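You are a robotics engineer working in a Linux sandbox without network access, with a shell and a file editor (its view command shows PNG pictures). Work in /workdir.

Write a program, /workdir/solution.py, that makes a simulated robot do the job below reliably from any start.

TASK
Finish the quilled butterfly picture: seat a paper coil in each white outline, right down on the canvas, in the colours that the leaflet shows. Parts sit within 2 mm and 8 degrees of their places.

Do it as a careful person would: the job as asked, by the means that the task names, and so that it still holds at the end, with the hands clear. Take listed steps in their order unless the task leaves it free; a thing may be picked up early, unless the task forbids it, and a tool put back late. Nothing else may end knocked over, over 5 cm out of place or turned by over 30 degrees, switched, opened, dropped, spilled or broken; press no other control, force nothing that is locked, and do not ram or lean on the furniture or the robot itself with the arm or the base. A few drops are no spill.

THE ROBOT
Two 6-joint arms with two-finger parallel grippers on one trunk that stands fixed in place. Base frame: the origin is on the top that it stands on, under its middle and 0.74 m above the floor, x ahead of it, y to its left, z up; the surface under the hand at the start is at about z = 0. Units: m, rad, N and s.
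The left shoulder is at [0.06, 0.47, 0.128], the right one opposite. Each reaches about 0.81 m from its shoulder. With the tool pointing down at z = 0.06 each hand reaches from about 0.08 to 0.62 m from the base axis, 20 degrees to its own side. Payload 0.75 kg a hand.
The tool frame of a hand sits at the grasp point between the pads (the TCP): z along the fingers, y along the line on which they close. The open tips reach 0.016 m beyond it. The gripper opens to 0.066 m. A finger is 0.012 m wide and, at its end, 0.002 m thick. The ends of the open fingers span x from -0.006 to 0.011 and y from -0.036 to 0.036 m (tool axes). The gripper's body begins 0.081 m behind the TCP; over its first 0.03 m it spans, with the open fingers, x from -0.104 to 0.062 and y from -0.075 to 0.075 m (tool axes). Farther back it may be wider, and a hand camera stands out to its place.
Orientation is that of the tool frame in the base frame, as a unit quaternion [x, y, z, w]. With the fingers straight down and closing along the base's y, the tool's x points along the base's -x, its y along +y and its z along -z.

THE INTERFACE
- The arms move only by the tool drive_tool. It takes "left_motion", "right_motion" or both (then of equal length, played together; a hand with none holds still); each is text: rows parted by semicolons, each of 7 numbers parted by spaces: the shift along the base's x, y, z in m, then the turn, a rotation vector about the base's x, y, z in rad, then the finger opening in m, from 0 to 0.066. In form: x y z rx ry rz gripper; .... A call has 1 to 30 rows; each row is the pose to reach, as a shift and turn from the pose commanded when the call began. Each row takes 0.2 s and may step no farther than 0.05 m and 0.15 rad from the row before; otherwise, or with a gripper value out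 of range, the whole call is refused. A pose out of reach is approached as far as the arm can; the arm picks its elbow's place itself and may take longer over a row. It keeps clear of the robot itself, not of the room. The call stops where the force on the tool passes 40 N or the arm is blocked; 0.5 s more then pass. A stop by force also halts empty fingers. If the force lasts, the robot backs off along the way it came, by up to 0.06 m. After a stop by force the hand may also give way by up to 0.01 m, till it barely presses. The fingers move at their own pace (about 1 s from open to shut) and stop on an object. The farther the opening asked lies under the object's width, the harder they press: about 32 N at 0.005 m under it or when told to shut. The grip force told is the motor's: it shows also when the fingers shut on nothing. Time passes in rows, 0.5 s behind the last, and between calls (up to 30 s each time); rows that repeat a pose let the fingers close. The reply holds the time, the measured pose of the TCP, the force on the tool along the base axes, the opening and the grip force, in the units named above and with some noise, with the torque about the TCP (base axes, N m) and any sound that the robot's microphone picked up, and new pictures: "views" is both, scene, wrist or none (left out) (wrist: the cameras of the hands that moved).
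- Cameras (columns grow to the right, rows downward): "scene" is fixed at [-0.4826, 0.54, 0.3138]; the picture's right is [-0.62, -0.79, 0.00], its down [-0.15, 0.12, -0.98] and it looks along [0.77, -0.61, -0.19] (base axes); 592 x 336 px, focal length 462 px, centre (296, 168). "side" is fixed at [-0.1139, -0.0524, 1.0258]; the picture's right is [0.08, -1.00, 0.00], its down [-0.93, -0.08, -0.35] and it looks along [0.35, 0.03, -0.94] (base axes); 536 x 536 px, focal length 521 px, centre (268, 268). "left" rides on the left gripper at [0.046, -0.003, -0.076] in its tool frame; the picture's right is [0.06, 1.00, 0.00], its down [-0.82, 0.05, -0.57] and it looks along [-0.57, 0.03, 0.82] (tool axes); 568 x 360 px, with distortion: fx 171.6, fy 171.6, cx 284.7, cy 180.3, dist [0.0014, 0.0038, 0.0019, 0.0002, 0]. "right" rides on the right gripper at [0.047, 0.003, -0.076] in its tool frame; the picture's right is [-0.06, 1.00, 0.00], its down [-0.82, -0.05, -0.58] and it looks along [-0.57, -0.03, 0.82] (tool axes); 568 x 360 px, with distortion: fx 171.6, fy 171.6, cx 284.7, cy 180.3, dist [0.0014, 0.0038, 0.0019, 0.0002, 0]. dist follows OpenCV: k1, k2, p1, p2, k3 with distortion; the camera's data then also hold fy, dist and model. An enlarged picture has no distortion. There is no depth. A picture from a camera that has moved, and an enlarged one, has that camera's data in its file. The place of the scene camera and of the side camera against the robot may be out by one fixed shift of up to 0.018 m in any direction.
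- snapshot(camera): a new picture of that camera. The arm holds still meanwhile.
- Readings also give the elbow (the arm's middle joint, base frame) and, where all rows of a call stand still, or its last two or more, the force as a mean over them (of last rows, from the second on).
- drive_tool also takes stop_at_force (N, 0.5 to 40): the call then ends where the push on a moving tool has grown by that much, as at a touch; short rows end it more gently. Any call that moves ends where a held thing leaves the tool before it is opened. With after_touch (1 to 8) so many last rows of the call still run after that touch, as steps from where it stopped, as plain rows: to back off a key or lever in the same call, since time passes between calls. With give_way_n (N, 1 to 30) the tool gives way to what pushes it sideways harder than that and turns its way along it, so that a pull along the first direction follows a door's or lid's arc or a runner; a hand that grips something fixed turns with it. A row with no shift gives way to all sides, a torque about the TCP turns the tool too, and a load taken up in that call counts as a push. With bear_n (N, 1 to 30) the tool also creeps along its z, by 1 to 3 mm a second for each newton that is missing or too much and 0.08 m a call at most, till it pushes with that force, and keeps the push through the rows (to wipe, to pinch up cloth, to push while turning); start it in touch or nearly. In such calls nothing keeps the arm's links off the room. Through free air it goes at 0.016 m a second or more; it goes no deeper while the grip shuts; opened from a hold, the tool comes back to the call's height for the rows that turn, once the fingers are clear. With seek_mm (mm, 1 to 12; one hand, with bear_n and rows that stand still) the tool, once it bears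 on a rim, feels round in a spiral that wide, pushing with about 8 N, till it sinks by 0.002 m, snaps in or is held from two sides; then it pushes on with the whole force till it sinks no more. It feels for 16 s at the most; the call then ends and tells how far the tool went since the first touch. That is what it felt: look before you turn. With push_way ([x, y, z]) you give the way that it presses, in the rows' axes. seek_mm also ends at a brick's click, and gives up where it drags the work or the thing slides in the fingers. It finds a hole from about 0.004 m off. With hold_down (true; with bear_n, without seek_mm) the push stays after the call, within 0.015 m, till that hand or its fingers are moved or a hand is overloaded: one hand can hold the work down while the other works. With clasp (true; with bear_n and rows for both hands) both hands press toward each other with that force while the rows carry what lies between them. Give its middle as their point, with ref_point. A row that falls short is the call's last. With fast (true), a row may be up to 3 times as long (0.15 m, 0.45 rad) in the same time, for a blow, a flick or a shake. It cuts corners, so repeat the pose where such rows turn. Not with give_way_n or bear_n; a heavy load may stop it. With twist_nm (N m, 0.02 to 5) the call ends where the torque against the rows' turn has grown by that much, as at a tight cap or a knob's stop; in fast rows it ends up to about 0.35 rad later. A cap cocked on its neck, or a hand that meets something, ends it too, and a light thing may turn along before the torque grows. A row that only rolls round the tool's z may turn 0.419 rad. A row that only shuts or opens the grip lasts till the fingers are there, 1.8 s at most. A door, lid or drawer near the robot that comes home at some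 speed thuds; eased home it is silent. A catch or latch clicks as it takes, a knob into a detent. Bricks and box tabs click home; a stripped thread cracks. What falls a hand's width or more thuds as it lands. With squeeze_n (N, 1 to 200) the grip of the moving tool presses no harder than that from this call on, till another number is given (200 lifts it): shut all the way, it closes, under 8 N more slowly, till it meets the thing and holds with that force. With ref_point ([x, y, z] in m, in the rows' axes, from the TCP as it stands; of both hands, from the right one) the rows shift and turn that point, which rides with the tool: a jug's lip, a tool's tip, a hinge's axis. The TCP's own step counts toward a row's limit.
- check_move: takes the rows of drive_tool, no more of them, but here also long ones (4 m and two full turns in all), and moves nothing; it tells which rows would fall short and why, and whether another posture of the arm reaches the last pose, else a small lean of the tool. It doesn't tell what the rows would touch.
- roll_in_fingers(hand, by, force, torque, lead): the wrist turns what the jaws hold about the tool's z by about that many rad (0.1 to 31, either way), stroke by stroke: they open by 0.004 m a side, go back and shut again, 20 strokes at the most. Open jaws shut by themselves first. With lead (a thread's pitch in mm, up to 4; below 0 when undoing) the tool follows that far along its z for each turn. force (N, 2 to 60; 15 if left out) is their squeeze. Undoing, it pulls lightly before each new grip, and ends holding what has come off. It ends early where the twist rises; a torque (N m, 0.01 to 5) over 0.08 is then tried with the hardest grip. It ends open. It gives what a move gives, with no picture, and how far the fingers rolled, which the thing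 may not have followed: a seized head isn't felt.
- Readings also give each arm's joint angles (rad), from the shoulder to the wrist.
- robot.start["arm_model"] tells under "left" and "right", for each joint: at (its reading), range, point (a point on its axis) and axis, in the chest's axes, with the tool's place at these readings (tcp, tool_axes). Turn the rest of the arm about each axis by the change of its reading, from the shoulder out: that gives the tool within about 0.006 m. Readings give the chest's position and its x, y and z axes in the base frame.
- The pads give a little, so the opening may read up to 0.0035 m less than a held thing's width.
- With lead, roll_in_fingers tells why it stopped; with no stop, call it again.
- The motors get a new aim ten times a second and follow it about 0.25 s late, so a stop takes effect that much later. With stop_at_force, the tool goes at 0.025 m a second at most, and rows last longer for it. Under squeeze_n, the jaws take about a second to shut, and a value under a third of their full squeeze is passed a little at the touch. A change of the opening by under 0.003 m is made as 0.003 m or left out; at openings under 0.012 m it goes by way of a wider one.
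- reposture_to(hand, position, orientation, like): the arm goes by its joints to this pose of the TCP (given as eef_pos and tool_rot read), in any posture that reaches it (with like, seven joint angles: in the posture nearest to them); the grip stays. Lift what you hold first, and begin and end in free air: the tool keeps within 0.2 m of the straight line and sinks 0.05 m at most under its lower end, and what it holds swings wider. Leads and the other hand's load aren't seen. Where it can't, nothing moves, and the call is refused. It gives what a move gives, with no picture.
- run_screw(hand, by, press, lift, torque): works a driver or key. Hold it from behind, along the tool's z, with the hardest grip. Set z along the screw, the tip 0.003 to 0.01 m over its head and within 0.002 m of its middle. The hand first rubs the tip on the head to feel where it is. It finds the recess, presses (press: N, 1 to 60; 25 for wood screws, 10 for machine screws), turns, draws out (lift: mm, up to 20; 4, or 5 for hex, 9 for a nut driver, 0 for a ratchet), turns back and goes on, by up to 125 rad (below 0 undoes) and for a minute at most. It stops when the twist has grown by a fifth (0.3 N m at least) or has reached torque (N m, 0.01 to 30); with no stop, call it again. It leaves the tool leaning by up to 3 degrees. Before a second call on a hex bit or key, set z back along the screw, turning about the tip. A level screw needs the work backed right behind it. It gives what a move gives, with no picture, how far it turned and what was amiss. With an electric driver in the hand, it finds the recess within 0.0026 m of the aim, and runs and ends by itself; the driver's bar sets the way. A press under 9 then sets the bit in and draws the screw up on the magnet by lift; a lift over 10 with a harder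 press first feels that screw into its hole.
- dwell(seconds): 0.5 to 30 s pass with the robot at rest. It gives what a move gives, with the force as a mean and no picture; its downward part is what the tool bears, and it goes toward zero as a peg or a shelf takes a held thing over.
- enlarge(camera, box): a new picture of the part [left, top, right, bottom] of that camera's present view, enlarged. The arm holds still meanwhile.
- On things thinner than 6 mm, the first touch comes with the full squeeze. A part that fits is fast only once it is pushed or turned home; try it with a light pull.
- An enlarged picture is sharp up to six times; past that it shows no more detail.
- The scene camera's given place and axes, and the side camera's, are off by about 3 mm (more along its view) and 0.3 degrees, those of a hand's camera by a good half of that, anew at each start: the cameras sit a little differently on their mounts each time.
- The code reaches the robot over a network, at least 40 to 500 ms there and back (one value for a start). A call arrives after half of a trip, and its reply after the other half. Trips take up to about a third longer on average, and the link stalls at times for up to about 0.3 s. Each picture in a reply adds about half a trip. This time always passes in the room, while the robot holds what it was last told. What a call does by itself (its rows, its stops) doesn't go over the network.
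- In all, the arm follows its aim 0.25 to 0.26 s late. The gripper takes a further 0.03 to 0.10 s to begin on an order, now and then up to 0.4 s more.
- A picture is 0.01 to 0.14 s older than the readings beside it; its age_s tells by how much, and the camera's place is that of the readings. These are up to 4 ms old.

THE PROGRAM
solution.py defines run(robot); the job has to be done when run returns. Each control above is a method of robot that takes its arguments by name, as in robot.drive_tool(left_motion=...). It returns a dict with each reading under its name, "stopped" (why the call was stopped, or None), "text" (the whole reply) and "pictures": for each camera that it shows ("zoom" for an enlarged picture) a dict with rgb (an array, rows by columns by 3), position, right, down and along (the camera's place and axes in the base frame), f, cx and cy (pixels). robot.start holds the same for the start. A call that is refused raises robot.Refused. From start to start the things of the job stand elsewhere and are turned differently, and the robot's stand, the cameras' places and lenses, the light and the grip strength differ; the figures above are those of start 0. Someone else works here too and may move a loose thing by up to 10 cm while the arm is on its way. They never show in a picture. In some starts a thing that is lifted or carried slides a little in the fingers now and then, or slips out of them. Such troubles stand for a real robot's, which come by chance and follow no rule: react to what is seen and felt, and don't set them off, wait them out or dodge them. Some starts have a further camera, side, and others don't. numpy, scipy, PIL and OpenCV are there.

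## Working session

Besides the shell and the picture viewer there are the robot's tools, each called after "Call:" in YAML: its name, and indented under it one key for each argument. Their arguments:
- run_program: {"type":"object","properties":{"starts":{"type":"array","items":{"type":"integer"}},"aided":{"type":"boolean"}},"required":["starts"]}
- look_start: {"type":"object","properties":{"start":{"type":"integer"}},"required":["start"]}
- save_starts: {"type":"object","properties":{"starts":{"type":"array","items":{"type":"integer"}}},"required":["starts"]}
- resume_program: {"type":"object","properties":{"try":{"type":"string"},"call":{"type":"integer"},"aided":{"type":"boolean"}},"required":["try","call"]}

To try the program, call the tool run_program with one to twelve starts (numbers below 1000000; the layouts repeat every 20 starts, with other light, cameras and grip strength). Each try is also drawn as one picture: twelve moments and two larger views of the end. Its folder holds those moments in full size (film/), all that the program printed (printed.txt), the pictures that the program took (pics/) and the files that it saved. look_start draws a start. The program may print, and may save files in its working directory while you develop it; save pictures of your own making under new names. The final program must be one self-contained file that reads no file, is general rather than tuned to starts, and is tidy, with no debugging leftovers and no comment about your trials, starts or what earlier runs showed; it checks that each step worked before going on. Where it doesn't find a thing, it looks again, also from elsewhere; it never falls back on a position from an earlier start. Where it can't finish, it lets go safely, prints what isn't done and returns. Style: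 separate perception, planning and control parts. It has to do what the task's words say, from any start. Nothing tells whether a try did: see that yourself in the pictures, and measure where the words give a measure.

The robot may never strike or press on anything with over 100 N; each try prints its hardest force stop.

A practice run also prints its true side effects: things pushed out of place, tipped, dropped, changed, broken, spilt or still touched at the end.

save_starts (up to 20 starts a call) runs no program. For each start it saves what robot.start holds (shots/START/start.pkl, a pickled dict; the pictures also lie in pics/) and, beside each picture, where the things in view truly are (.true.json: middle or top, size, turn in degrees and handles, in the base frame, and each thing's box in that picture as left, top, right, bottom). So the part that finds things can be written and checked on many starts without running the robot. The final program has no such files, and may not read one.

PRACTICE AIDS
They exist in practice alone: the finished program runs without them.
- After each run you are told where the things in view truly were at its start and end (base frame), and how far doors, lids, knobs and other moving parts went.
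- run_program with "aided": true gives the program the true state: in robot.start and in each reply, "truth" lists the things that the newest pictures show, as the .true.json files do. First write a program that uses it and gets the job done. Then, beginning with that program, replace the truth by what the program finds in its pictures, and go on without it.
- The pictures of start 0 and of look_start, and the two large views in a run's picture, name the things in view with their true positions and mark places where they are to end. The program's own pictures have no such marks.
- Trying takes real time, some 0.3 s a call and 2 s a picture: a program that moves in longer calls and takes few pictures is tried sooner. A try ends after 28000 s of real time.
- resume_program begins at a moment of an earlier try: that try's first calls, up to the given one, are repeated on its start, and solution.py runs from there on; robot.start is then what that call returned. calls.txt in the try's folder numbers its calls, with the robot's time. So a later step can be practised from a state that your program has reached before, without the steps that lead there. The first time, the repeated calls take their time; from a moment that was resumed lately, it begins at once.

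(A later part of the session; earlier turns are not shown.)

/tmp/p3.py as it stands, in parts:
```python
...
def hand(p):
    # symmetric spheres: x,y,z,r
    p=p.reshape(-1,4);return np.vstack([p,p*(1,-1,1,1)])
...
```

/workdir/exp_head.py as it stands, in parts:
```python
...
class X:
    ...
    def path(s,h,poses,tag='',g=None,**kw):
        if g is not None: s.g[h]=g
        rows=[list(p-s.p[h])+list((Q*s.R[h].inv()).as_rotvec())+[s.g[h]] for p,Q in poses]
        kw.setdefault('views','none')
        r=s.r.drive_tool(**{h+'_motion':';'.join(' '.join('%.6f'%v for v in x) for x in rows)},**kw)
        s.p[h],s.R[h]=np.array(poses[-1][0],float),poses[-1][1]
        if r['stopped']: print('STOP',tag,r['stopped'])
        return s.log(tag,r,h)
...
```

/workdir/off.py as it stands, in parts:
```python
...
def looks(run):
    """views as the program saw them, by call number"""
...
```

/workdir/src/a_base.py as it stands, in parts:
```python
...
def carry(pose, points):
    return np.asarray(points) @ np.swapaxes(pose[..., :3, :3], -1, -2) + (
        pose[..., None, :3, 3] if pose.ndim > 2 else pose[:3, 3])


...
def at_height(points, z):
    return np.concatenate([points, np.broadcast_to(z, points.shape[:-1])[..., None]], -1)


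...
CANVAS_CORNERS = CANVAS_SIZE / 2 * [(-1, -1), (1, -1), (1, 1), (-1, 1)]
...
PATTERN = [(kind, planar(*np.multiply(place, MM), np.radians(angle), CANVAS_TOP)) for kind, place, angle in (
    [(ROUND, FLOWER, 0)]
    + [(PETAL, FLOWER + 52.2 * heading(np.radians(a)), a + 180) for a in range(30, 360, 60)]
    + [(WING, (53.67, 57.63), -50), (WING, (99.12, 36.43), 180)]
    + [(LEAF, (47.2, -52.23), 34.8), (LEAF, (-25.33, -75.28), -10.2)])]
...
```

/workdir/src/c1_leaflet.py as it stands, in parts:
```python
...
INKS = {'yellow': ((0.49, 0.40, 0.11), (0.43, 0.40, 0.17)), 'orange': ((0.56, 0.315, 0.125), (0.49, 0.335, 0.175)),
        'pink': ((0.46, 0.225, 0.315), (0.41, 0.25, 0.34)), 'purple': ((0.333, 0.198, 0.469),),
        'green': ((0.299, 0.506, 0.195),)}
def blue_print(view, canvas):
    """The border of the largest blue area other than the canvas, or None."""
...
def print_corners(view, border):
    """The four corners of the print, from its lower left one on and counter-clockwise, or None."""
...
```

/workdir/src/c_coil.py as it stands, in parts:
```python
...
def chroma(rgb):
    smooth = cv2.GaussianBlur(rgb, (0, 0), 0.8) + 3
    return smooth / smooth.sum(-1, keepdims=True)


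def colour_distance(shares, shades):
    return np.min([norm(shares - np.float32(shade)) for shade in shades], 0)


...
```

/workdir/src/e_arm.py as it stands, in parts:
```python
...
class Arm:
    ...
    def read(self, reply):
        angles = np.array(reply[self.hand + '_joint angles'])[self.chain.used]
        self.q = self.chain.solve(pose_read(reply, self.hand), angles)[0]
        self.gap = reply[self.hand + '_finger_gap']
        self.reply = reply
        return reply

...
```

Call:
run_program:
  starts: [731154,2274,620034,731140,75,68,78,731157]

```text
start 731154: the program ran to its end; ended at 660 s after 365 calls; force stops 0; side effects: none; picture: runs/052_start731154/film.png
truly, at the start (base frame, m): round coil middle [0.228, 0.205, 0.008], turned 93.0 degrees; petal coil middle [0.372, 0.381, 0.008], turned -46.0 degrees; petal coil middle [0.206, 0.4, 0.008], turned -6.0 degrees; petal coil middle [0.128, -0.179, 0.008], turned 157.0 degrees; petal coil middle [0.007, 0.23, 0.008], turned -38.0 degrees; petal coil middle [0.254, -0.207, 0.008], turned -57.0 degrees; petal coil middle [0.285, 0.264, 0.008], turned -21.0 degrees; leaf coil middle [0.36, -0.241, 0.008], turned -84.0 degrees; leaf coil middle [0.517, -0.276, 0.008], turned 176.0 degrees; wing coil middle [0.343, -0.161, 0.008], turned 77.0 degrees; wing coil middle [0.089, -0.244, 0.008], turned 113.0 degrees; outlined canvas middle [0.28, 0.02, 0.011], turned -90.0 degrees; leaflet middle [0.562, 0.036, 0.133], turned -87.0 degrees
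truly, at the end (base frame, m): round coil middle [0.302, 0.062, 0.025], turned 3.0 degrees; petal coil middle [0.281, 0.098, 0.025], turned 120.0 degrees; petal coil middle [0.344, 0.061, 0.025], turned 0.0 degrees; petal coil middle [0.281, 0.025, 0.025], turned -120.0 degrees; petal coil middle [0.26, 0.061, 0.025], turned -180.0 degrees; petal coil middle [0.323, 0.025, 0.025], turned -60.0 degrees; petal coil middle [0.323, 0.098, 0.025], turned 60.0 degrees; leaf coil middle [0.228, -0.028, 0.025], turned 125.0 degrees; leaf coil middle [0.205, 0.045, 0.025], turned 80.0 degrees; wing coil middle [0.316, -0.072, 0.025], turned -90.0 degrees; wing coil middle [0.333, -0.036, 0.025], turned 40.0 degrees; ribbon reel middle [0.625, -0.54, 0.011], turned -90.0 degrees; ribbon reel middle [0.61, -0.61, 0.011], turned -90.0 degrees; varnish tub middle [0.68, -0.44, 0.04], turned -90.0 degrees; quilling class sign middle [0.68, 0.47, 0.036], turned -74.0 degrees
# FAULT right bright1.6 s s s x x x s x x x s s s x s s s s x s s x | 111 r0 -1.3 | 131 p4 -0.0 | 152 p2 -0.3 | 171 p3 1.1 | 190 l9 -0.4 | 211 w8 -0.6 | 231 p1 -1.7 | 250 l10 -0.4 | 269 p6 -0.7 | 288 w7 LOST | 292 w7 0.1 | 313 p> | 332 p5 -0.4 | 352 || 365 calls

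start 2274: the program ran to its end; ended at 706 s after 447 calls; force stops 0; side effects: none; picture: runs/052_start2274/film.png
truly, at the start (base frame, m): round coil middle [0.228, 0.205, 0.008], turned 93.0 degrees; petal coil middle [0.372, 0.381, 0.008], turned -46.0 degrees; petal coil middle [0.206, 0.4, 0.008], turned -6.0 degrees; petal coil middle [0.128, -0.179, 0.008], turned 157.0 degrees; petal coil middle [0.007, 0.23, 0.008], turned -38.0 degrees; petal coil middle [0.254, -0.207, 0.008], turned -57.0 degrees; petal coil middle [0.285, 0.264, 0.008], turned -21.0 degrees; leaf coil middle [0.36, -0.241, 0.008], turned -84.0 degrees; leaf coil middle [0.517, -0.276, 0.008], turned 176.0 degrees; wing coil middle [0.343, -0.162, 0.008], turned 77.0 degrees; wing coil middle [0.089, -0.244, 0.008], turned 113.0 degrees; outlined canvas middle [0.28, 0.02, 0.011], turned -90.0 degrees; leaflet middle [0.562, 0.036, 0.133], turned -87.0 degrees
truly, at the end (base frame, m): round coil middle [0.302, 0.062, 0.025], turned 3.0 degrees; petal coil middle [0.26, 0.062, 0.025], turned -180.0 degrees; petal coil middle [0.343, 0.062, 0.025], turned 0.0 degrees; petal coil middle [0.281, 0.026, 0.025], turned -120.0 degrees; petal coil middle [0.282, 0.099, 0.025], turned 120.0 degrees; petal coil middle [0.324, 0.026, 0.025], turned -60.0 degrees; petal coil middle [0.323, 0.098, 0.025], turned 60.0 degrees; leaf coil middle [0.228, -0.027, 0.025], turned 125.0 degrees; leaf coil middle [0.205, 0.044, 0.025], turned 80.0 degrees; wing coil middle [0.316, -0.072, 0.025], turned -90.0 degrees; wing coil middle [0.333, -0.037, 0.025], turned 40.0 degrees; ribbon reel middle [0.625, -0.54, 0.011], turned -90.0 degrees; ribbon reel middle [0.61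, -0.61, 0.011], turned -90.0 degrees; varnish tub middle [0.68, -0.44, 0.04], turned -90.0 degrees; quilling class sign middle [0.68, 0.47, 0.036], turned -74.0 degrees
# FAULT right bright1.6 s s s x x s x x s x s s x x s x x x x x x x x s x x x x s x x x x x s x x x s s x | 191 r0 -1.4 | 211 p5 0.1 | 232 p2 -0.5 | 251 p3 0.3 | 270 l9 -0.6 | 291 w8 -0.4 | 311 p1 2.5 -1.1 | 338 l10 -0.0 | 357 p6 -0.6 | 376 w7 -0.3 | 395 p> | 414 p4 -0.1 | 434 || 447 calls

start 620034: the program ran to its end; ended at 546 s after 329 calls; force stops 0; side effects: none; picture: runs/052_start620034/film.png
truly, at the start (base frame, m): round coil middle [0.228, 0.205, 0.008], turned 93.0 degrees; petal coil middle [0.372, 0.381, 0.008], turned -46.0 degrees; petal coil middle [0.206, 0.4, 0.008], turned -6.0 degrees; petal coil middle [0.128, -0.179, 0.008], turned 157.0 degrees; petal coil middle [0.007, 0.23, 0.008], turned -38.0 degrees; petal coil middle [0.254, -0.207, 0.008], turned -57.0 degrees; petal coil middle [0.285, 0.264, 0.008], turned -21.0 degrees; leaf coil middle [0.36, -0.241, 0.008], turned -84.0 degrees; leaf coil middle [0.517, -0.276, 0.008], turned 176.0 degrees; wing coil middle [0.343, -0.161, 0.008], turned 77.0 degrees; wing coil middle [0.089, -0.244, 0.008], turned 113.0 degrees; outlined canvas middle [0.28, 0.02, 0.011], turned -90.0 degrees; leaflet middle [0.562, 0.036, 0.133], turned -87.0 degrees; quilling class sign middle [0.68, 0.47, 0.036], turned -74.0 degrees; dye tub middle [0.71, 0.32, 0.027], turned -105.0 degrees
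truly, at the end (base frame, m): round coil middle [0.302, 0.062, 0.025], turned 3.0 degrees; petal coil middle [0.26, 0.061, 0.025], turned -180.0 degrees; petal coil middle [0.323, 0.098, 0.025], turned 60.0 degrees; petal coil middle [0.28, 0.026, 0.025], turned -120.0 degrees; petal coil middle [0.281, 0.098, 0.025], turned 120.0 degrees; petal coil middle [0.323, 0.025, 0.025], turned -60.0 degrees; petal coil middle [0.344, 0.061, 0.025], turned 0.0 degrees; leaf coil middle [0.228, -0.027, 0.025], turned 125.0 degrees; leaf coil middle [0.205, 0.044, 0.025], turned 80.0 degrees; wing coil middle [0.333, -0.037, 0.025], turned 40.0 degrees; wing coil middle [0.316, -0.074, 0.025], turned -90.0 degrees; ribbon reel middle [0.625, -0.54, 0.011], turned -90.0 degrees; ribbon reel middle [0.61, -0.61, 0.011], turned -90.0 degrees; varnish tub middle [0.68, -0.44, 0.04], turned -90.0 degrees; quilling class sign middle [0.68, 0.47, 0.036], turned -74.0 degrees
# FAULT left bright2 s x s s s | 58 r0 -1.8 | 78 l9 -0.6 | 100 w7 7.3 -1.0 | 128 p1 0.0 | 147 p2 LOST s | 154 p2 -0.8 | 174 p5 -0.1 | 195 p3 -0.6 | 214 l10 -0.5 | 235 p6 0.2 | 254 w8 -0.9 | 274 p> | 293 p4 -0.3 | 313 || 329 calls

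start 731140: the program ran to its end; ended at 440 s after 317 calls; force stops 0; side effects: none; picture: runs/052_start731140/film.png
truly, at the start (base frame, m): round coil middle [0.237, 0.167, 0.008], turned 118.0 degrees; petal coil middle [0.256, 0.286, 0.008], turned 100.0 degrees; petal coil middle [0.184, 0.288, 0.008], turned -119.0 degrees; petal coil middle [0.047, -0.233, 0.008], turned -14.0 degrees; petal coil middle [0.186, 0.165, 0.008], turned 78.0 degrees; petal coil middle [0.206, -0.303, 0.008], turned 108.0 degrees; petal coil middle [0.246, 0.226, 0.008], turned 13.0 degrees; leaf coil middle [0.321, -0.228, 0.008], turned 139.0 degrees; leaf coil middle [0.421, -0.365, 0.008], turned -98.0 degrees; wing coil middle [0.148, -0.245, 0.008], turned 134.0 degrees; wing coil middle [0.135, -0.35, 0.008], turned 63.0 degrees; outlined canvas middle [0.23, -0.03, 0.011], turned -90.0 degrees; leaflet middle [0.531, -0.031, 0.133], turned -86.0 degrees; dye tub middle [0.66, 0.27, 0.027], turned -105.0 degrees
truly, at the end (base frame, m): round coil middle [0.252, 0.012, 0.025], turned 28.0 degrees; petal coil middle [0.21, 0.011, 0.025], turned -180.0 degrees; petal coil middle [0.273, 0.048, 0.025], turned 60.0 degrees; petal coil middle [0.23, -0.024, 0.025], turned -120.0 degrees; petal coil middle [0.273, -0.025, 0.025], turned -60.0 degrees; petal coil middle [0.231, 0.048, 0.025], turned 120.0 degrees; petal coil middle [0.295, 0.011, 0.025], turned 0.0 degrees; leaf coil middle [0.155, -0.005, 0.025], turned 79.0 degrees; leaf coil middle [0.178, -0.077, 0.025], turned 125.0 degrees; wing coil middle [0.266, -0.123, 0.025], turned -90.0 degrees; wing coil middle [0.283, -0.086, 0.025], turned 40.0 degrees; ribbon reel middle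 [0.575, -0.59, 0.011], turned -90.0 degrees; varnish tub middle [0.63, -0.49, 0.04], turned -90.0 degrees; quilling class sign middle [0.63, 0.42, 0.036], turned -74.0 degrees; dye tub middle [0.585, 0.605, 0.027], turned -60.0 degrees; dye tub middle [0.625, 0.55, 0.027], turned -100.0 degrees
# FAULT right dark | 49 r0 -0.9 | 69 p1 LOST s | 74 p2 0.6 | 94 p1 0.6 | 116 p3 -0.2 | 137 l9 0.1 | 159 p4 2.7 -0.1 | 186 w8 -0.6 | 206 p5 -0.4 | 226 w7 -0.9 | 246 p6 -0.6 | 266 l> | 283 l10 -0.3 | 304 || 317 calls

start 75: the program ran to its end; ended at 419 s after 309 calls; force stops 0; side effects: none; picture: runs/052_start75/film.png
truly, at the start (base frame, m): round coil middle [0.262, 0.132, 0.008], turned 88.0 degrees; petal coil middle [0.359, 0.216, 0.008], turned 16.0 degrees; petal coil middle [0.24, 0.261, 0.008], turned -176.0 degrees; petal coil middle [0.115, -0.171, 0.008], turned -72.0 degrees; petal coil middle [0.115, 0.143, 0.008], turned -91.0 degrees; petal coil middle [0.241, -0.365, 0.008], turned 23.0 degrees; petal coil middle [0.387, 0.136, 0.008], turned 11.0 degrees; leaf coil middle [0.443, -0.248, 0.008], turned 38.0 degrees; leaf coil middle [0.465, -0.357, 0.008], turned -57.0 degrees; wing coil middle [0.214, -0.268, 0.008], turned 172.0 degrees; wing coil middle [0.023, -0.249, 0.008], turned 105.0 degrees; outlined canvas middle [0.28, -0.08, 0.011], turned -90.0 degrees; leaflet middle [0.627, -0.107, 0.133], turned -85.0 degrees; dye tub middle [0.71, 0.22, 0.027], turned -105.0 degrees
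truly, at the end (base frame, m): round coil middle [0.303, -0.039, 0.025], turned -118.0 degrees; petal coil middle [0.281, -0.003, 0.025], turned 120.0 degrees; petal coil middle [0.344, -0.039, 0.025], turned 0.0 degrees; petal coil middle [0.282, -0.075, 0.025], turned -120.0 degrees; petal coil middle [0.324, -0.075, 0.025], turned -60.0 degrees; petal coil middle [0.261, -0.038, 0.025], turned 180.0 degrees; petal coil middle [0.324, -0.003, 0.025], turned 60.0 degrees; leaf coil middle [0.228, -0.128, 0.025], turned -55.0 degrees; leaf coil middle [0.205, -0.055, 0.025], turned -100.0 degrees; wing coil middle [0.333, -0.137, 0.025], turned 40.0 degrees; wing coil middle [0.316, -0.173, 0.025], turned -90.0 degrees; outlined canvas middle [0.28, -0.081, 0.011], turned -90.0 degrees; dye tub middle [0.635, 0.555, 0.027], turned -60.0 degrees; quilling class sign middle [0.68, 0.37, 0.036], turned -74.0 degrees; dye tub middle [0.675, 0.5, 0.027], turned -100.0 degrees
# FAULT left grain | 49 r0 -0.0 | 70 p4 0.5 | 89 p3 -0.2 | 108 l9 0.1 | 129 l10 -0.7 | 149 w7 0.1 | 169 p5 0.1 | 189 p2 0.1 | 212 p6 -0.2 | 233 p> | 251 p1 r 0.1 | 276 w8 c c 0.1 c | 296 || 309 calls

start 68: the program ran to its end; ended at 497 s after 318 calls; force stops 0; side effects: none; picture: runs/052_start68/film.png
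truly, at the start (base frame, m): round coil middle [0.366, 0.119, 0.008], turned 112.0 degrees; petal coil middle [0.541, 0.171, 0.008], turned 34.0 degrees; petal coil middle [0.302, 0.113, 0.008], turned 60.0 degrees; petal coil middle [0.212, -0.257, 0.008], turned -8.0 degrees; petal coil middle [0.294, 0.186, 0.008], turned 133.0 degrees; petal coil middle [0.342, -0.519, 0.008], turned 39.0 degrees; petal coil middle [0.521, 0.064, 0.008], turned -91.0 degrees; leaf coil middle [0.497, -0.194, 0.008], turned 2.0 degrees; leaf coil middle [0.49, -0.303, 0.008], turned 141.0 degrees; wing coil middle [0.393, -0.332, 0.008], turned 114.0 degrees; wing coil middle [0.28, -0.334, 0.008], turned -20.0 degrees; outlined canvas middle [0.33, -0.08, 0.011], turned -90.0 degrees; leaflet middle [0.671, -0.102, 0.133], turned -93.0 degrees
truly, at the end (base frame, m): round coil middle [0.352, -0.037, 0.025], turned -114.0 degrees; petal coil middle [0.331, -0.002, 0.025], turned 120.0 degrees; petal coil middle [0.373, -0.002, 0.025], turned 60.0 degrees; petal coil middle [0.331, -0.074, 0.025], turned -120.0 degrees; petal coil middle [0.31, -0.037, 0.025], turned -180.0 degrees; petal coil middle [0.373, -0.073, 0.025], turned -60.0 degrees; petal coil middle [0.394, -0.037, 0.025], turned 0.0 degrees; leaf coil middle [0.255, -0.055, 0.025], turned -100.0 degrees; leaf coil middle [0.278, -0.126, 0.025], turned -55.0 degrees; wing coil middle [0.383, -0.137, 0.025], turned 40.0 degrees; wing coil middle [0.366, -0.172, 0.025], turned -90.0 degrees; outlined canvas middle [0.33, -0.079, 0.011], turned -90.0 degrees
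# FAULT right blur s s s x | 63 r0 -0.5 | 84 l9 -0.5 | 106 l10 -0.9 | 127 w7 -0.4 | 146 w8 0.4 | 166 p1 -0.2 | 189 p6 -0.0 | 208 p3 1.5 -0.2 | 237 p5 0.2 | 256 p4 r 0.2 | 283 p2 -0.4 | 305 || 318 calls

start 78: the program ran to its end; ended at 620 s after 358 calls; force stops 0; side effects: none; picture: runs/052_start78/film.png
truly, at the start (base frame, m): round coil middle [0.42, 0.268, 0.008], turned -118.0 degrees; petal coil middle [0.578, 0.295, 0.008], turned -54.0 degrees; petal coil middle [0.429, 0.33, 0.008], turned 31.0 degrees; petal coil middle [0.138, -0.024, 0.008], turned -111.0 degrees; petal coil middle [0.262, 0.277, 0.008], turned -170.0 degrees; petal coil middle [0.155, -0.304, 0.008], turned -139.0 degrees; petal coil middle [0.465, 0.203, 0.008], turned -100.0 degrees; leaf coil middle [0.426, -0.132, 0.008], turned -102.0 degrees; leaf coil middle [0.523, -0.28, 0.008], turned -139.0 degrees; wing coil middle [0.252, -0.122, 0.008], turned -146.0 degrees; wing coil middle [0.326, -0.236, 0.008], turned -22.0 degrees; outlined canvas middle [0.33, 0.07, 0.011], turned -90.0 degrees; leaflet middle [0.639, 0.025, 0.133], turned -77.0 degrees; dye tub middle [0.76, 0.37, 0.027], turned -105.0 degrees
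truly, at the end (base frame, m): round coil middle [0.352, 0.113, 0.025], turned 153.0 degrees; petal coil middle [0.33, 0.149, 0.025], turned 120.0 degrees; petal coil middle [0.331, 0.075, 0.025], turned -120.0 degrees; petal coil middle [0.394, 0.113, 0.025], turned 0.0 degrees; petal coil middle [0.311, 0.112, 0.025], turned 180.0 degrees; petal coil middle [0.372, 0.076, 0.025], turned -60.0 degrees; petal coil middle [0.373, 0.149, 0.025], turned 60.0 degrees; leaf coil middle [0.278, 0.023, 0.025], turned 125.0 degrees; leaf coil middle [0.255, 0.095, 0.025], turned -100.0 degrees; wing coil middle [0.366, -0.022, 0.025], turned -90.0 degrees; wing coil middle [0.383, 0.014, 0.025], turned 40.0 degrees; outlined canvas middle [0.33, 0.07, 0.011], turned -90.0 degrees
# FAULT left orange | 62 r0 -1.2 | 81 l9 -0.6 | 102 w8 2.5 -0.5 | 129 p3 LOST s | 136 p5 0.3 | 155 p6 -0.2 | 176 w7 -0.6 | 196 l10 3.2 1.8 0.3 | 231 p4 -0.2 | 253 p2 -0.5 | 275 p> | 295 p1 4.1 0.9 | 324 p3 -0.2 | 345 || 358 calls

start 731157: the program ran to its end; ended at 396 s after 284 calls; force stops 0; side effects: none; picture: runs/052_start731157/film.png
truly, at the start (base frame, m): round coil middle [0.324, 0.232, 0.008], turned 120.0 degrees; petal coil middle [0.408, 0.16, 0.008], turned 7.0 degrees; petal coil middle [0.235, 0.173, 0.008], turned 126.0 degrees; petal coil middle [0.206, -0.248, 0.008], turned -71.0 degrees; petal coil middle [0.186, 0.247, 0.008], turned 72.0 degrees; petal coil middle [0.209, -0.332, 0.008], turned 88.0 degrees; petal coil middle [0.514, 0.206, 0.008], turned -86.0 degrees; leaf coil middle [0.398, -0.207, 0.008], turned -11.0 degrees; leaf coil middle [0.4, -0.295, 0.008], turned -34.0 degrees; wing coil middle [0.328, -0.218, 0.008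], turned 34.0 degrees; wing coil middle [0.125, -0.21, 0.008], turned 149.0 degrees; outlined canvas middle [0.28, -0.03, 0.011], turned -90.0 degrees; leaflet middle [0.633, -0.082, 0.133], turned -90.0 degrees; dye tub middle [0.71, 0.27, 0.027], turned -105.0 degrees; quilling class sign middle [0.68, 0.42, 0.036], turned -74.0 degrees
truly, at the end (base frame, m): round coil middle [0.302, 0.012, 0.025], turned 31.0 degrees; petal coil middle [0.281, 0.049, 0.025], turned 120.0 degrees; petal coil middle [0.323, 0.048, 0.025], turned 60.0 degrees; petal coil middle [0.281, -0.023, 0.025], turned -120.0 degrees; petal coil middle [0.26, 0.012, 0.025], turned -179.0 degrees; petal coil middle [0.323, -0.024, 0.025], turned -60.0 degrees; petal coil middle [0.344, 0.012, 0.025], turned 0.0 degrees; leaf coil middle [0.227, -0.076, 0.025], turned 125.0 degrees; leaf coil middle [0.205, -0.005, 0.025], turned -100.0 degrees; wing coil middle [0.317, -0.122, 0.025], turned -90.0 degrees; wing coil middle [0.333, -0.085, 0.025], turned 40.0 degrees; ribbon reel middle [0.625, -0.59, 0.011], turned -90.0 degrees; quilling class sign middle [0.68, 0.42, 0.036], turned -74.0 degrees; dye tub middle [0.635, 0.605, 0.027], turned -60.0 degrees; varnish tub middle [0.68, -0.49, 0.04], turned -90.0 degrees; outlined canvas middle [0.28, -0.029, 0.011], turned -90.0 degrees
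# FAULT right blue | 47 r0 -0.5 | 67 p4 0.2 | 86 p2 0.3 | 108 p3 -0.3 | 128 p5 0.2 | 147 l9 -0.9 | 169 l10 -0.4 | 189 w7 LOST s | 193 p1 -0.0 | 213 p6 0.4 | 232 w8 -0.4 | 252 w7 0.3 | 273 c || 284 calls
```

```bash
cd /workdir && cat > /tmp/a6.py <<'E'
exec(open('/workdir/off.py').read())
def ncall(): return 0
def note(*a,**k): pass
STAT=[]
rows=[]
for d in sorted(glob.glob('runs/03[4-9]*')+glob.glob('runs/04[0-8]*')+['runs/050_start2271','runs/050_start620034']):
    if not os.path.exists(d+'/log.pkl'): continue
    try: L,cal,V=looks(d[5:])
    except Exception as e: continue
    for n,v in V.items():
        if v.width>.8 and n<30:
            b=blue_print(v,v.canvas);c=None if b is None else print_corners(v,b)
            if c is None: continue
            H=cv2.getPerspectiveTransform(np.float32(CANVAS_CORNERS),c);raw=np.float32(v.picture['rgb']);sh=chroma(v.rgb);m=[];cols=[]
            for (kind,pose),true in zip(PATTERN,['yellow','pink','purple','purple','pink','pink','purple','orange','orange','green','green']):
                px=cv2.perspectiveTransform(carry(pose,at_height(0.3*kind.body.points,0.))[None,:,:2],H).astype(np.float32)
                s=np.median(cv2.remap(sh,px[...,0],px[...,1],1)[0],0);cols.append(np.median(cv2.remap(raw,px[...,0],px[...,1],1)[0],0))
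                D={k:colour_distance(s,x) for k,x in INKS.items()};m.append(min(x for k,x in D.items() if k!=true)-D[true])
            rows.append((np.percentile(L[0]['r']['pictures'][v.hand]['rgb'][...,1],75),d[5:],v.hand[0],round(float(min(m)),3),int(np.argmin(m)),cols[0].astype(int).tolist(),cols[7].astype(int).tolist(),cols[1].astype(int).tolist(),cols[2].astype(int).tolist()))
    del L,V
rows.sort(key=lambda r:r[3]);print(len(rows))
for r in rows[:16]: print(*r)
print('brightest');rows.sort(key=lambda r:-r[0])
for r in rows[:10]: print(*r)
E
OMP_NUM_THREADS=1 timeout 560 python3 /tmp/a6.py
```

```text
77
220.0 050_start620034 l -0.088 8 [255, 255, 90] [255, 253, 89] [255, 231, 255] [255, 164, 255]
220.0 050_start620034 l -0.049 8 [255, 255, 75] [255, 222, 70] [255, 197, 255] [251, 140, 255]
198.0 050_start2271 l -0.008 7 [255, 255, 68] [255, 223, 84] [255, 181, 251] [213, 128, 255]
211.0 045_start610019 l 0.009 7 [251, 244, 81] [254, 186, 90] [252, 166, 208] [196, 109, 245]
173.0 037_start321005 l 0.015 7 [251, 240, 71] [253, 183, 81] [252, 160, 201] [193, 108, 238]
135.0 037_start19017 l 0.028 8 [246, 210, 52] [252, 148, 52] [250, 133, 176] [166, 90, 213]
162.0 045_start65 l 0.031 7 [240, 218, 93] [242, 171, 97] [242, 153, 195] [171, 100, 221]
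165.0 034_start45 l 0.035 7 [250, 242, 94] [253, 190, 100] [252, 169, 213] [190, 114, 251]
162.0 036_start1005 l 0.036 0 [241, 210, 68] [245, 157, 73] [243, 138, 182] [158, 94, 216]
173.0 037_start321005 l 0.037 8 [254, 231, 70] [252, 169, 77] [254, 153, 192] [184, 102, 227]
162.0 036_start1005 l 0.039 0 [233, 204, 67] [237, 154, 74] [235, 136, 179] [154, 91, 211]
159.0 036_start3011 l 0.041 8 [253, 211, 53] [253, 156, 63] [253, 137, 182] [163, 93, 216]
183.0 034_start45 r 0.042 7 [252, 207, 49] [250, 152, 57] [251, 135, 179] [160, 92, 213]
143.0 034_start51 l 0.042 7 [239, 184, 37] [252, 146, 58] [248, 123, 160] [151, 82, 190]
166.0 037_start543009 l 0.044 8 [251, 221, 82] [252, 153, 65] [251, 151, 185] [185, 104, 226]
132.0 035_start59 l 0.045 0 [215, 175, 53] [222, 133, 61] [220, 119, 157] [142, 78, 186]
brightest
220.0 050_start620034 l -0.088 8 [255, 255, 90] [255, 253, 89] [255, 231, 255] [255, 164, 255]
220.0 050_start620034 l -0.049 8 [255, 255, 75] [255, 222, 70] [255, 197, 255] [251, 140, 255]
216.0 045_start620031 l 0.052 8 [252, 235, 72] [254, 177, 81] [253, 157, 208] [186, 107, 249]
211.0 045_start610019 l 0.009 7 [251, 244, 81] [254, 186, 90] [252, 166, 208] [196, 109, 245]
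210.0 035_start54 l 0.071 7 [240, 222, 95] [236, 146, 66] [238, 140, 181] [166, 98, 223]
198.0 050_start2271 l -0.008 7 [255, 255, 68] [255, 223, 84] [255, 181, 251] [213, 128, 255]
184.0 036_start12012 l 0.051 0 [246, 211, 69] [249, 154, 71] [248, 139, 180] [165, 98, 220]
184.0 036_start12012 l 0.055 8 [253, 224, 71] [254, 162, 72] [254, 148, 191] [171, 101, 230]
183.0 034_start45 r 0.042 7 [252, 207, 49] [250, 152, 57] [251, 135, 179] [160, 92, 213]
176.0 037_start17010 l 0.067 7 [250, 220, 81] [253, 162, 77] [252, 146, 182] [181, 99, 220]
```

```bash
cd /workdir; ls; cat build.sh; wc -l src/*.py; cat src/c1_leaflet.py
```

```text
V.pkl
__pycache__
an1.py
an2.py
an3.py
an4.py
an5.py
an7.py
ba.py
ba.txt
ba2.py
build.sh
cal1.py
exp_head.py
g.npy
hy.py
inj_cam.py
inject.py
kin.py
lg.py
lj.py
mont.py
mv.py
off.py
old
pics
plot.py
ranges.py
reach.py
rect.py
runs
sheet.py
shots
showlog.py
solution.py
src
start0
t1.py
t2.py
t3.py
t4.py
t5.py
t6.py
t7.py
t_cal.py
t_coil.py
t_col.py
t_plan.py
t_reach.py
truth.py
v
vis0.py
#!/bin/sh
# ./build.sh [extra files]  -> development build;  ./build.sh final -> clean build
cd /workdir
P="src/a_base.py src/b_see.py src/c_coil.py src/c0_spiral.py src/c1_leaflet.py src/c2_scene.py src/d_plan.py src/e_arm.py src/f_job.py src/g_work.py"
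if [ "$1" = final ]; then cat $P | grep -v '#D$' > solution.py; else cat $P "$@" src/dev.py > solution.py; fi
python3 -m py_compile solution.py
   336 src/a_base.py
   280 src/b_see.py
   130 src/c0_spiral.py
    62 src/c1_leaflet.py
   202 src/c2_scene.py
   195 src/c_coil.py
   311 src/d_plan.py
    35 src/dev.py
   126 src/e_arm.py
   200 src/f_job.py
   394 src/g_work.py
  2271 total


# ======================================================================================================
# Perception: the leaflet
# ======================================================================================================

# Shares of red, green and blue in the inks that stand for the colours of paper, plain and overexposed.
INKS = {'yellow': ((0.49, 0.40, 0.11), (0.43, 0.40, 0.17)), 'orange': ((0.56, 0.315, 0.125), (0.49, 0.335, 0.175)),
        'pink': ((0.46, 0.225, 0.315), (0.41, 0.25, 0.34)), 'purple': ((0.333, 0.198, 0.469),),
        'green': ((0.299, 0.506, 0.195),)}


def blue_print(view, canvas):
    """The border of the largest blue area other than the canvas, or None."""
    half = CANVAS_SIZE / 2
    slab = carry(canvas, box_corners((-half[0], half[0]), (-half[1], half[1]), (0.0, CANVAS_TOP)))
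    shares = chroma(view.rgb)
    blue = (shares[..., 2] > shares[..., 0] + 0.06) & (shares[..., 1] > shares[..., 0]) & ~view.shadow([slab], 0.01)
    blue = cv2.morphologyEx((blue & ~view.fingers).astype(np.uint8), cv2.MORPH_OPEN, np.ones((3, 3), np.uint8))
    borders = cv2.findContours(blue, cv2.RETR_EXTERNAL, cv2.CHAIN_APPROX_NONE)[0]
    border = max(borders, key=cv2.contourArea, default=None)
    return cv2.convexHull(border)[:, 0] if border is not None and cv2.contourArea(border) > 600 else None


def print_corners(view, border):
    """The four corners of the print, from its lower left one on and counter-clockwise, or None."""
    corners = cv2.approxPolyDP(border, 0.025 * cv2.arcLength(border, True), True)[:, 0].astype(np.float32)
    if len(corners) != 4 or cv2.contourArea(corners) < 0.94 * cv2.contourArea(border):
        return None
    if cv2.contourArea(corners, oriented=True) > 0:
        corners = corners[::-1]
    heights = unit(at_height((corners - view.centre) / view.focal, 1.0)) @ view.camera[2, :3]
    return np.roll(corners, -np.argmin(heights + np.roll(heights, -1)), 0)


def fit_leaflet(view, corners):
    """Where the leaflet stands on the table."""
    def misses(place):
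        drawn = at_height(PRINT_SCALE * CANVAS_CORNERS, 0.0)
        return (view.project(carry(planar(*place) @ PRINT_POSE, drawn)) - corners).ravel()

    guess = view.cast(corners.mean(0), PRINT_POSE[2, 3])
    return planar(*least_squares(misses, (*guess[:2], -np.pi / 2), x_scale=(0.01, 0.01, 0.1)).x)


def read_leaflet(view, border):
    """The leaflet's pose and the colour that it shows for each outline, or None if the print is not seen whole."""
    corners = print_corners(view, border)
    cut = cv2.dilate(np.pad(view.fingers[1:-1, 1:-1], 1, constant_values=True).astype(np.uint8), None)
    if corners is None or cut[border[:, 1], border[:, 0]].any():
        return None
    homography = cv2.getPerspectiveTransform(np.float32(CANVAS_CORNERS), corners)
    shares, colours = chroma(view.rgb), []
    for kind, pose in PATTERN:
        inside = carry(pose, at_height(0.3 * kind.body.points, 0.0))[None, :, :2]
        pixels = cv2.perspectiveTransform(inside, homography).astype(np.float32)
        shade = np.median(cv2.remap(shares, pixels[..., 0], pixels[..., 1], cv2.INTER_LINEAR)[0], 0)
        distances = {name: colour_distance(shade, shades) for name, shades in INKS.items()}
        colours.append(min(distances, key=distances.get))
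        if distances[colours[-1]] > 0.07:
            return None
    return fit_leaflet(view, corners), colours
```

```bash
cd /workdir; cat /tmp/a6.py; cat /tmp/col.py; cat /tmp/ed.py; ls runs | tail -30
```

```text
exec(open('/workdir/off.py').read())
def ncall(): return 0
def note(*a,**k): pass
STAT=[]
rows=[]
for d in sorted(glob.glob('runs/03[4-9]*')+glob.glob('runs/04[0-8]*')+['runs/050_start2271','runs/050_start620034']):
    if not os.path.exists(d+'/log.pkl'): continue
    try: L,cal,V=looks(d[5:])
    except Exception as e: continue
    for n,v in V.items():
        if v.width>.8 and n<30:
            b=blue_print(v,v.canvas);c=None if b is None else print_corners(v,b)
            if c is None: continue
            H=cv2.getPerspectiveTransform(np.float32(CANVAS_CORNERS),c);raw=np.float32(v.picture['rgb']);sh=chroma(v.rgb);m=[];cols=[]
            for (kind,pose),true in zip(PATTERN,['yellow','pink','purple','purple','pink','pink','purple','orange','orange','green','green']):
                px=cv2.perspectiveTransform(carry(pose,at_height(0.3*kind.body.points,0.))[None,:,:2],H).astype(np.float32)
                s=np.median(cv2.remap(sh,px[...,0],px[...,1],1)[0],0);cols.append(np.median(cv2.remap(raw,px[...,0],px[...,1],1)[0],0))
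                D={k:colour_distance(s,x) for k,x in INKS.items()};m.append(min(x for k,x in D.items() if k!=true)-D[true])
            rows.append((np.percentile(L[0]['r']['pictures'][v.hand]['rgb'][...,1],75),d[5:],v.hand[0],round(float(min(m)),3),int(np.argmin(m)),cols[0].astype(int).tolist(),cols[7].astype(int).tolist(),cols[1].astype(int).tolist(),cols[2].astype(int).tolist()))
    del L,V
rows.sort(key=lambda r:r[3]);print(len(rows))
for r in rows[:16]: print(*r)
print('brightest');rows.sort(key=lambda r:-r[0])
for r in rows[:10]: print(*r)
# leaflet print (rectified) next to the canvas at the end (rectified), for the eye
exec(open('/workdir/off.py').read())
ims=[]
for run in sys.argv[1:]:
    L,cal,V=looks(run)
    lv=[v for v in V.values() if v.width==0.9][-1];c=print_corners(lv,blue_print(lv,lv.canvas))
    H=cv2.getPerspectiveTransform(c,np.float32([(0,200),(240,200),(240,0),(0,0)]))
    a=cv2.warpPerspective(lv.picture['rgb'],H,(240,200))
    v=V[max(V)];g=carry(v.canvas,table_grid((-.12,-.1),(.12,.1),.001,.03))
    b=v.sample(np.ascontiguousarray(v.picture['rgb']),g)[::-1][:200,:240]
    im=np.hstack([a,b,np.zeros((200,10,3),np.uint8)]).copy();cv2.putText(im,run[4:],(160,190),0,.5,(255,255,0),1);ims.append(im)
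save('col',ims,3)
def sub(path, old, new, count=1):
    s=open(path).read(); assert s.count(old)>=1, (path, old); open(path,'w').write(s.replace(old,new,count))
def cut(path, start, end, new=''):
    s=open(path).read(); i=s.index(start); j=s.index(end,i) if end else len(s); open(path,'w').write(s[:i]+new+s[j:])
049_start75
049_start78
050_start2264
050_start2271
050_start610010
050_start620034
050_start63
050_start69
050_start71
050_start731154
050_start74
050_start77
051_start2265
051_start2271
051_start2274
051_start620029
051_start64
051_start69
051_start71
051_start72
051_start731154
051_start74
052_start2274
052_start620034
052_start68
052_start731140
052_start731154
052_start731157
052_start75
052_start78
```

```bash
cd /workdir; grep -n "def colour_distance" -A12 src/*.py; grep -n "def chroma" -A8 src/*.py; grep -n "read_leaflet\|blue_print" src/*.py; OMP_NUM_THREADS=1 timeout 560 python3 /tmp/a6.py
```

```text
src/c_coil.py:50:def colour_distance(shares, shades):
src/c_coil.py-51-    return np.min([norm(shares - np.float32(shade)) for shade in shades], 0)
src/c_coil.py-52-
src/c_coil.py-53-
src/c_coil.py-54-def filled(image, pixel):
src/c_coil.py-55-    """The image with the dark gaps between the turns of a coil closed. pixel is the length that a pixel covers."""
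src/c_coil.py-56-    size = int(np.clip(2.2 * MM / pixel, 2, 24)) | 1
src/c_coil.py-57-    return cv2.morphologyEx(image, cv2.MORPH_CLOSE, cv2.getStructuringElement(cv2.MORPH_ELLIPSE, (size, size)))
src/c_coil.py-58-
src/c_coil.py-59-
src/c_coil.py-60-def typical_pixel(view):
src/c_coil.py-61-    return view.pixel_size(view.cast(np.flip(view.rgb.shape[:2]) * (0.5, 0.3), COIL_HEIGHT))
src/c_coil.py-62-
src/c_coil.py:45:def chroma(rgb):
src/c_coil.py-46-    smooth = cv2.GaussianBlur(rgb, (0, 0), 0.8) + 3
src/c_coil.py-47-    return smooth / smooth.sum(-1, keepdims=True)
src/c_coil.py-48-
src/c_coil.py-49-
src/c_coil.py-50-def colour_distance(shares, shades):
src/c_coil.py-51-    return np.min([norm(shares - np.float32(shade)) for shade in shades], 0)
src/c_coil.py-52-
src/c_coil.py-53-
src/c1_leaflet.py:13:def blue_print(view, canvas):
src/c1_leaflet.py:46:def read_leaflet(view, border):
src/f_job.py:96:                border = blue_print(view, self.calibration.canvas) if view else None
src/f_job.py:99:                reading = read_leaflet(view, border)
src/f_job.py:141:            self.scene.leaflet = fit_leaflet(view, print_corners(view, blue_print(view, self.calibration.canvas)))
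77
220.0 050_start620034 l -0.088 8 [255, 255, 90] [255, 253, 89] [255, 231, 255] [255, 164, 255]
220.0 050_start620034 l -0.049 8 [255, 255, 75] [255, 222, 70] [255, 197, 255] [251, 140, 255]
198.0 050_start2271 l -0.008 7 [255, 255, 68] [255, 223, 84] [255, 181, 251] [213, 128, 255]
211.0 045_start610019 l 0.009 7 [251, 244, 81] [254, 186, 90] [252, 166, 208] [196, 109, 245]
173.0 037_start321005 l 0.015 7 [251, 240, 71] [253, 183, 81] [252, 160, 201] [193, 108, 238]
135.0 037_start19017 l 0.028 8 [246, 210, 52] [252, 148, 52] [250, 133, 176] [166, 90, 213]
162.0 045_start65 l 0.031 7 [240, 218, 93] [242, 171, 97] [242, 153, 195] [171, 100, 221]
165.0 034_start45 l 0.035 7 [250, 242, 94] [253, 190, 100] [252, 169, 213] [190, 114, 251]
162.0 036_start1005 l 0.036 0 [241, 210, 68] [245, 157, 73] [243, 138, 182] [158, 94, 216]
173.0 037_start321005 l 0.037 8 [254, 231, 70] [252, 169, 77] [254, 153, 192] [184, 102, 227]
162.0 036_start1005 l 0.039 0 [233, 204, 67] [237, 154, 74] [235, 136, 179] [154, 91, 211]
159.0 036_start3011 l 0.041 8 [253, 211, 53] [253, 156, 63] [253, 137, 182] [163, 93, 216]
183.0 034_start45 r 0.042 7 [252, 207, 49] [250, 152, 57] [251, 135, 179] [160, 92, 213]
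143.0 034_start51 l 0.042 7 [239, 184, 37] [252, 146, 58] [248, 123, 160] [151, 82, 190]
166.0 037_start543009 l 0.044 8 [251, 221, 82] [252, 153, 65] [251, 151, 185] [185, 104, 226]
132.0 035_start59 l 0.045 0 [215, 175, 53] [222, 133, 61] [220, 119, 157] [142, 78, 186]
brightest
220.0 050_start620034 l -0.088 8 [255, 255, 90] [255, 253, 89] [255, 231, 255] [255, 164, 255]
220.0 050_start620034 l -0.049 8 [255, 255, 75] [255, 222, 70] [255, 197, 255] [251, 140, 255]
216.0 045_start620031 l 0.052 8 [252, 235, 72] [254, 177, 81] [253, 157, 208] [186, 107, 249]
211.0 045_start610019 l 0.009 7 [251, 244, 81] [254, 186, 90] [252, 166, 208] [196, 109, 245]
210.0 035_start54 l 0.071 7 [240, 222, 95] [236, 146, 66] [238, 140, 181] [166, 98, 223]
198.0 050_start2271 l -0.008 7 [255, 255, 68] [255, 223, 84] [255, 181, 251] [213, 128, 255]
184.0 036_start12012 l 0.051 0 [246, 211, 69] [249, 154, 71] [248, 139, 180] [165, 98, 220]
184.0 036_start12012 l 0.055 8 [253, 224, 71] [254, 162, 72] [254, 148, 191] [171, 101, 230]
183.0 034_start45 r 0.042 7 [252, 207, 49] [250, 152, 57] [251, 135, 179] [160, 92, 213]
176.0 037_start17010 l 0.067 7 [250, 220, 81] [253, 162, 77] [252, 146, 182] [181, 99, 220]
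```

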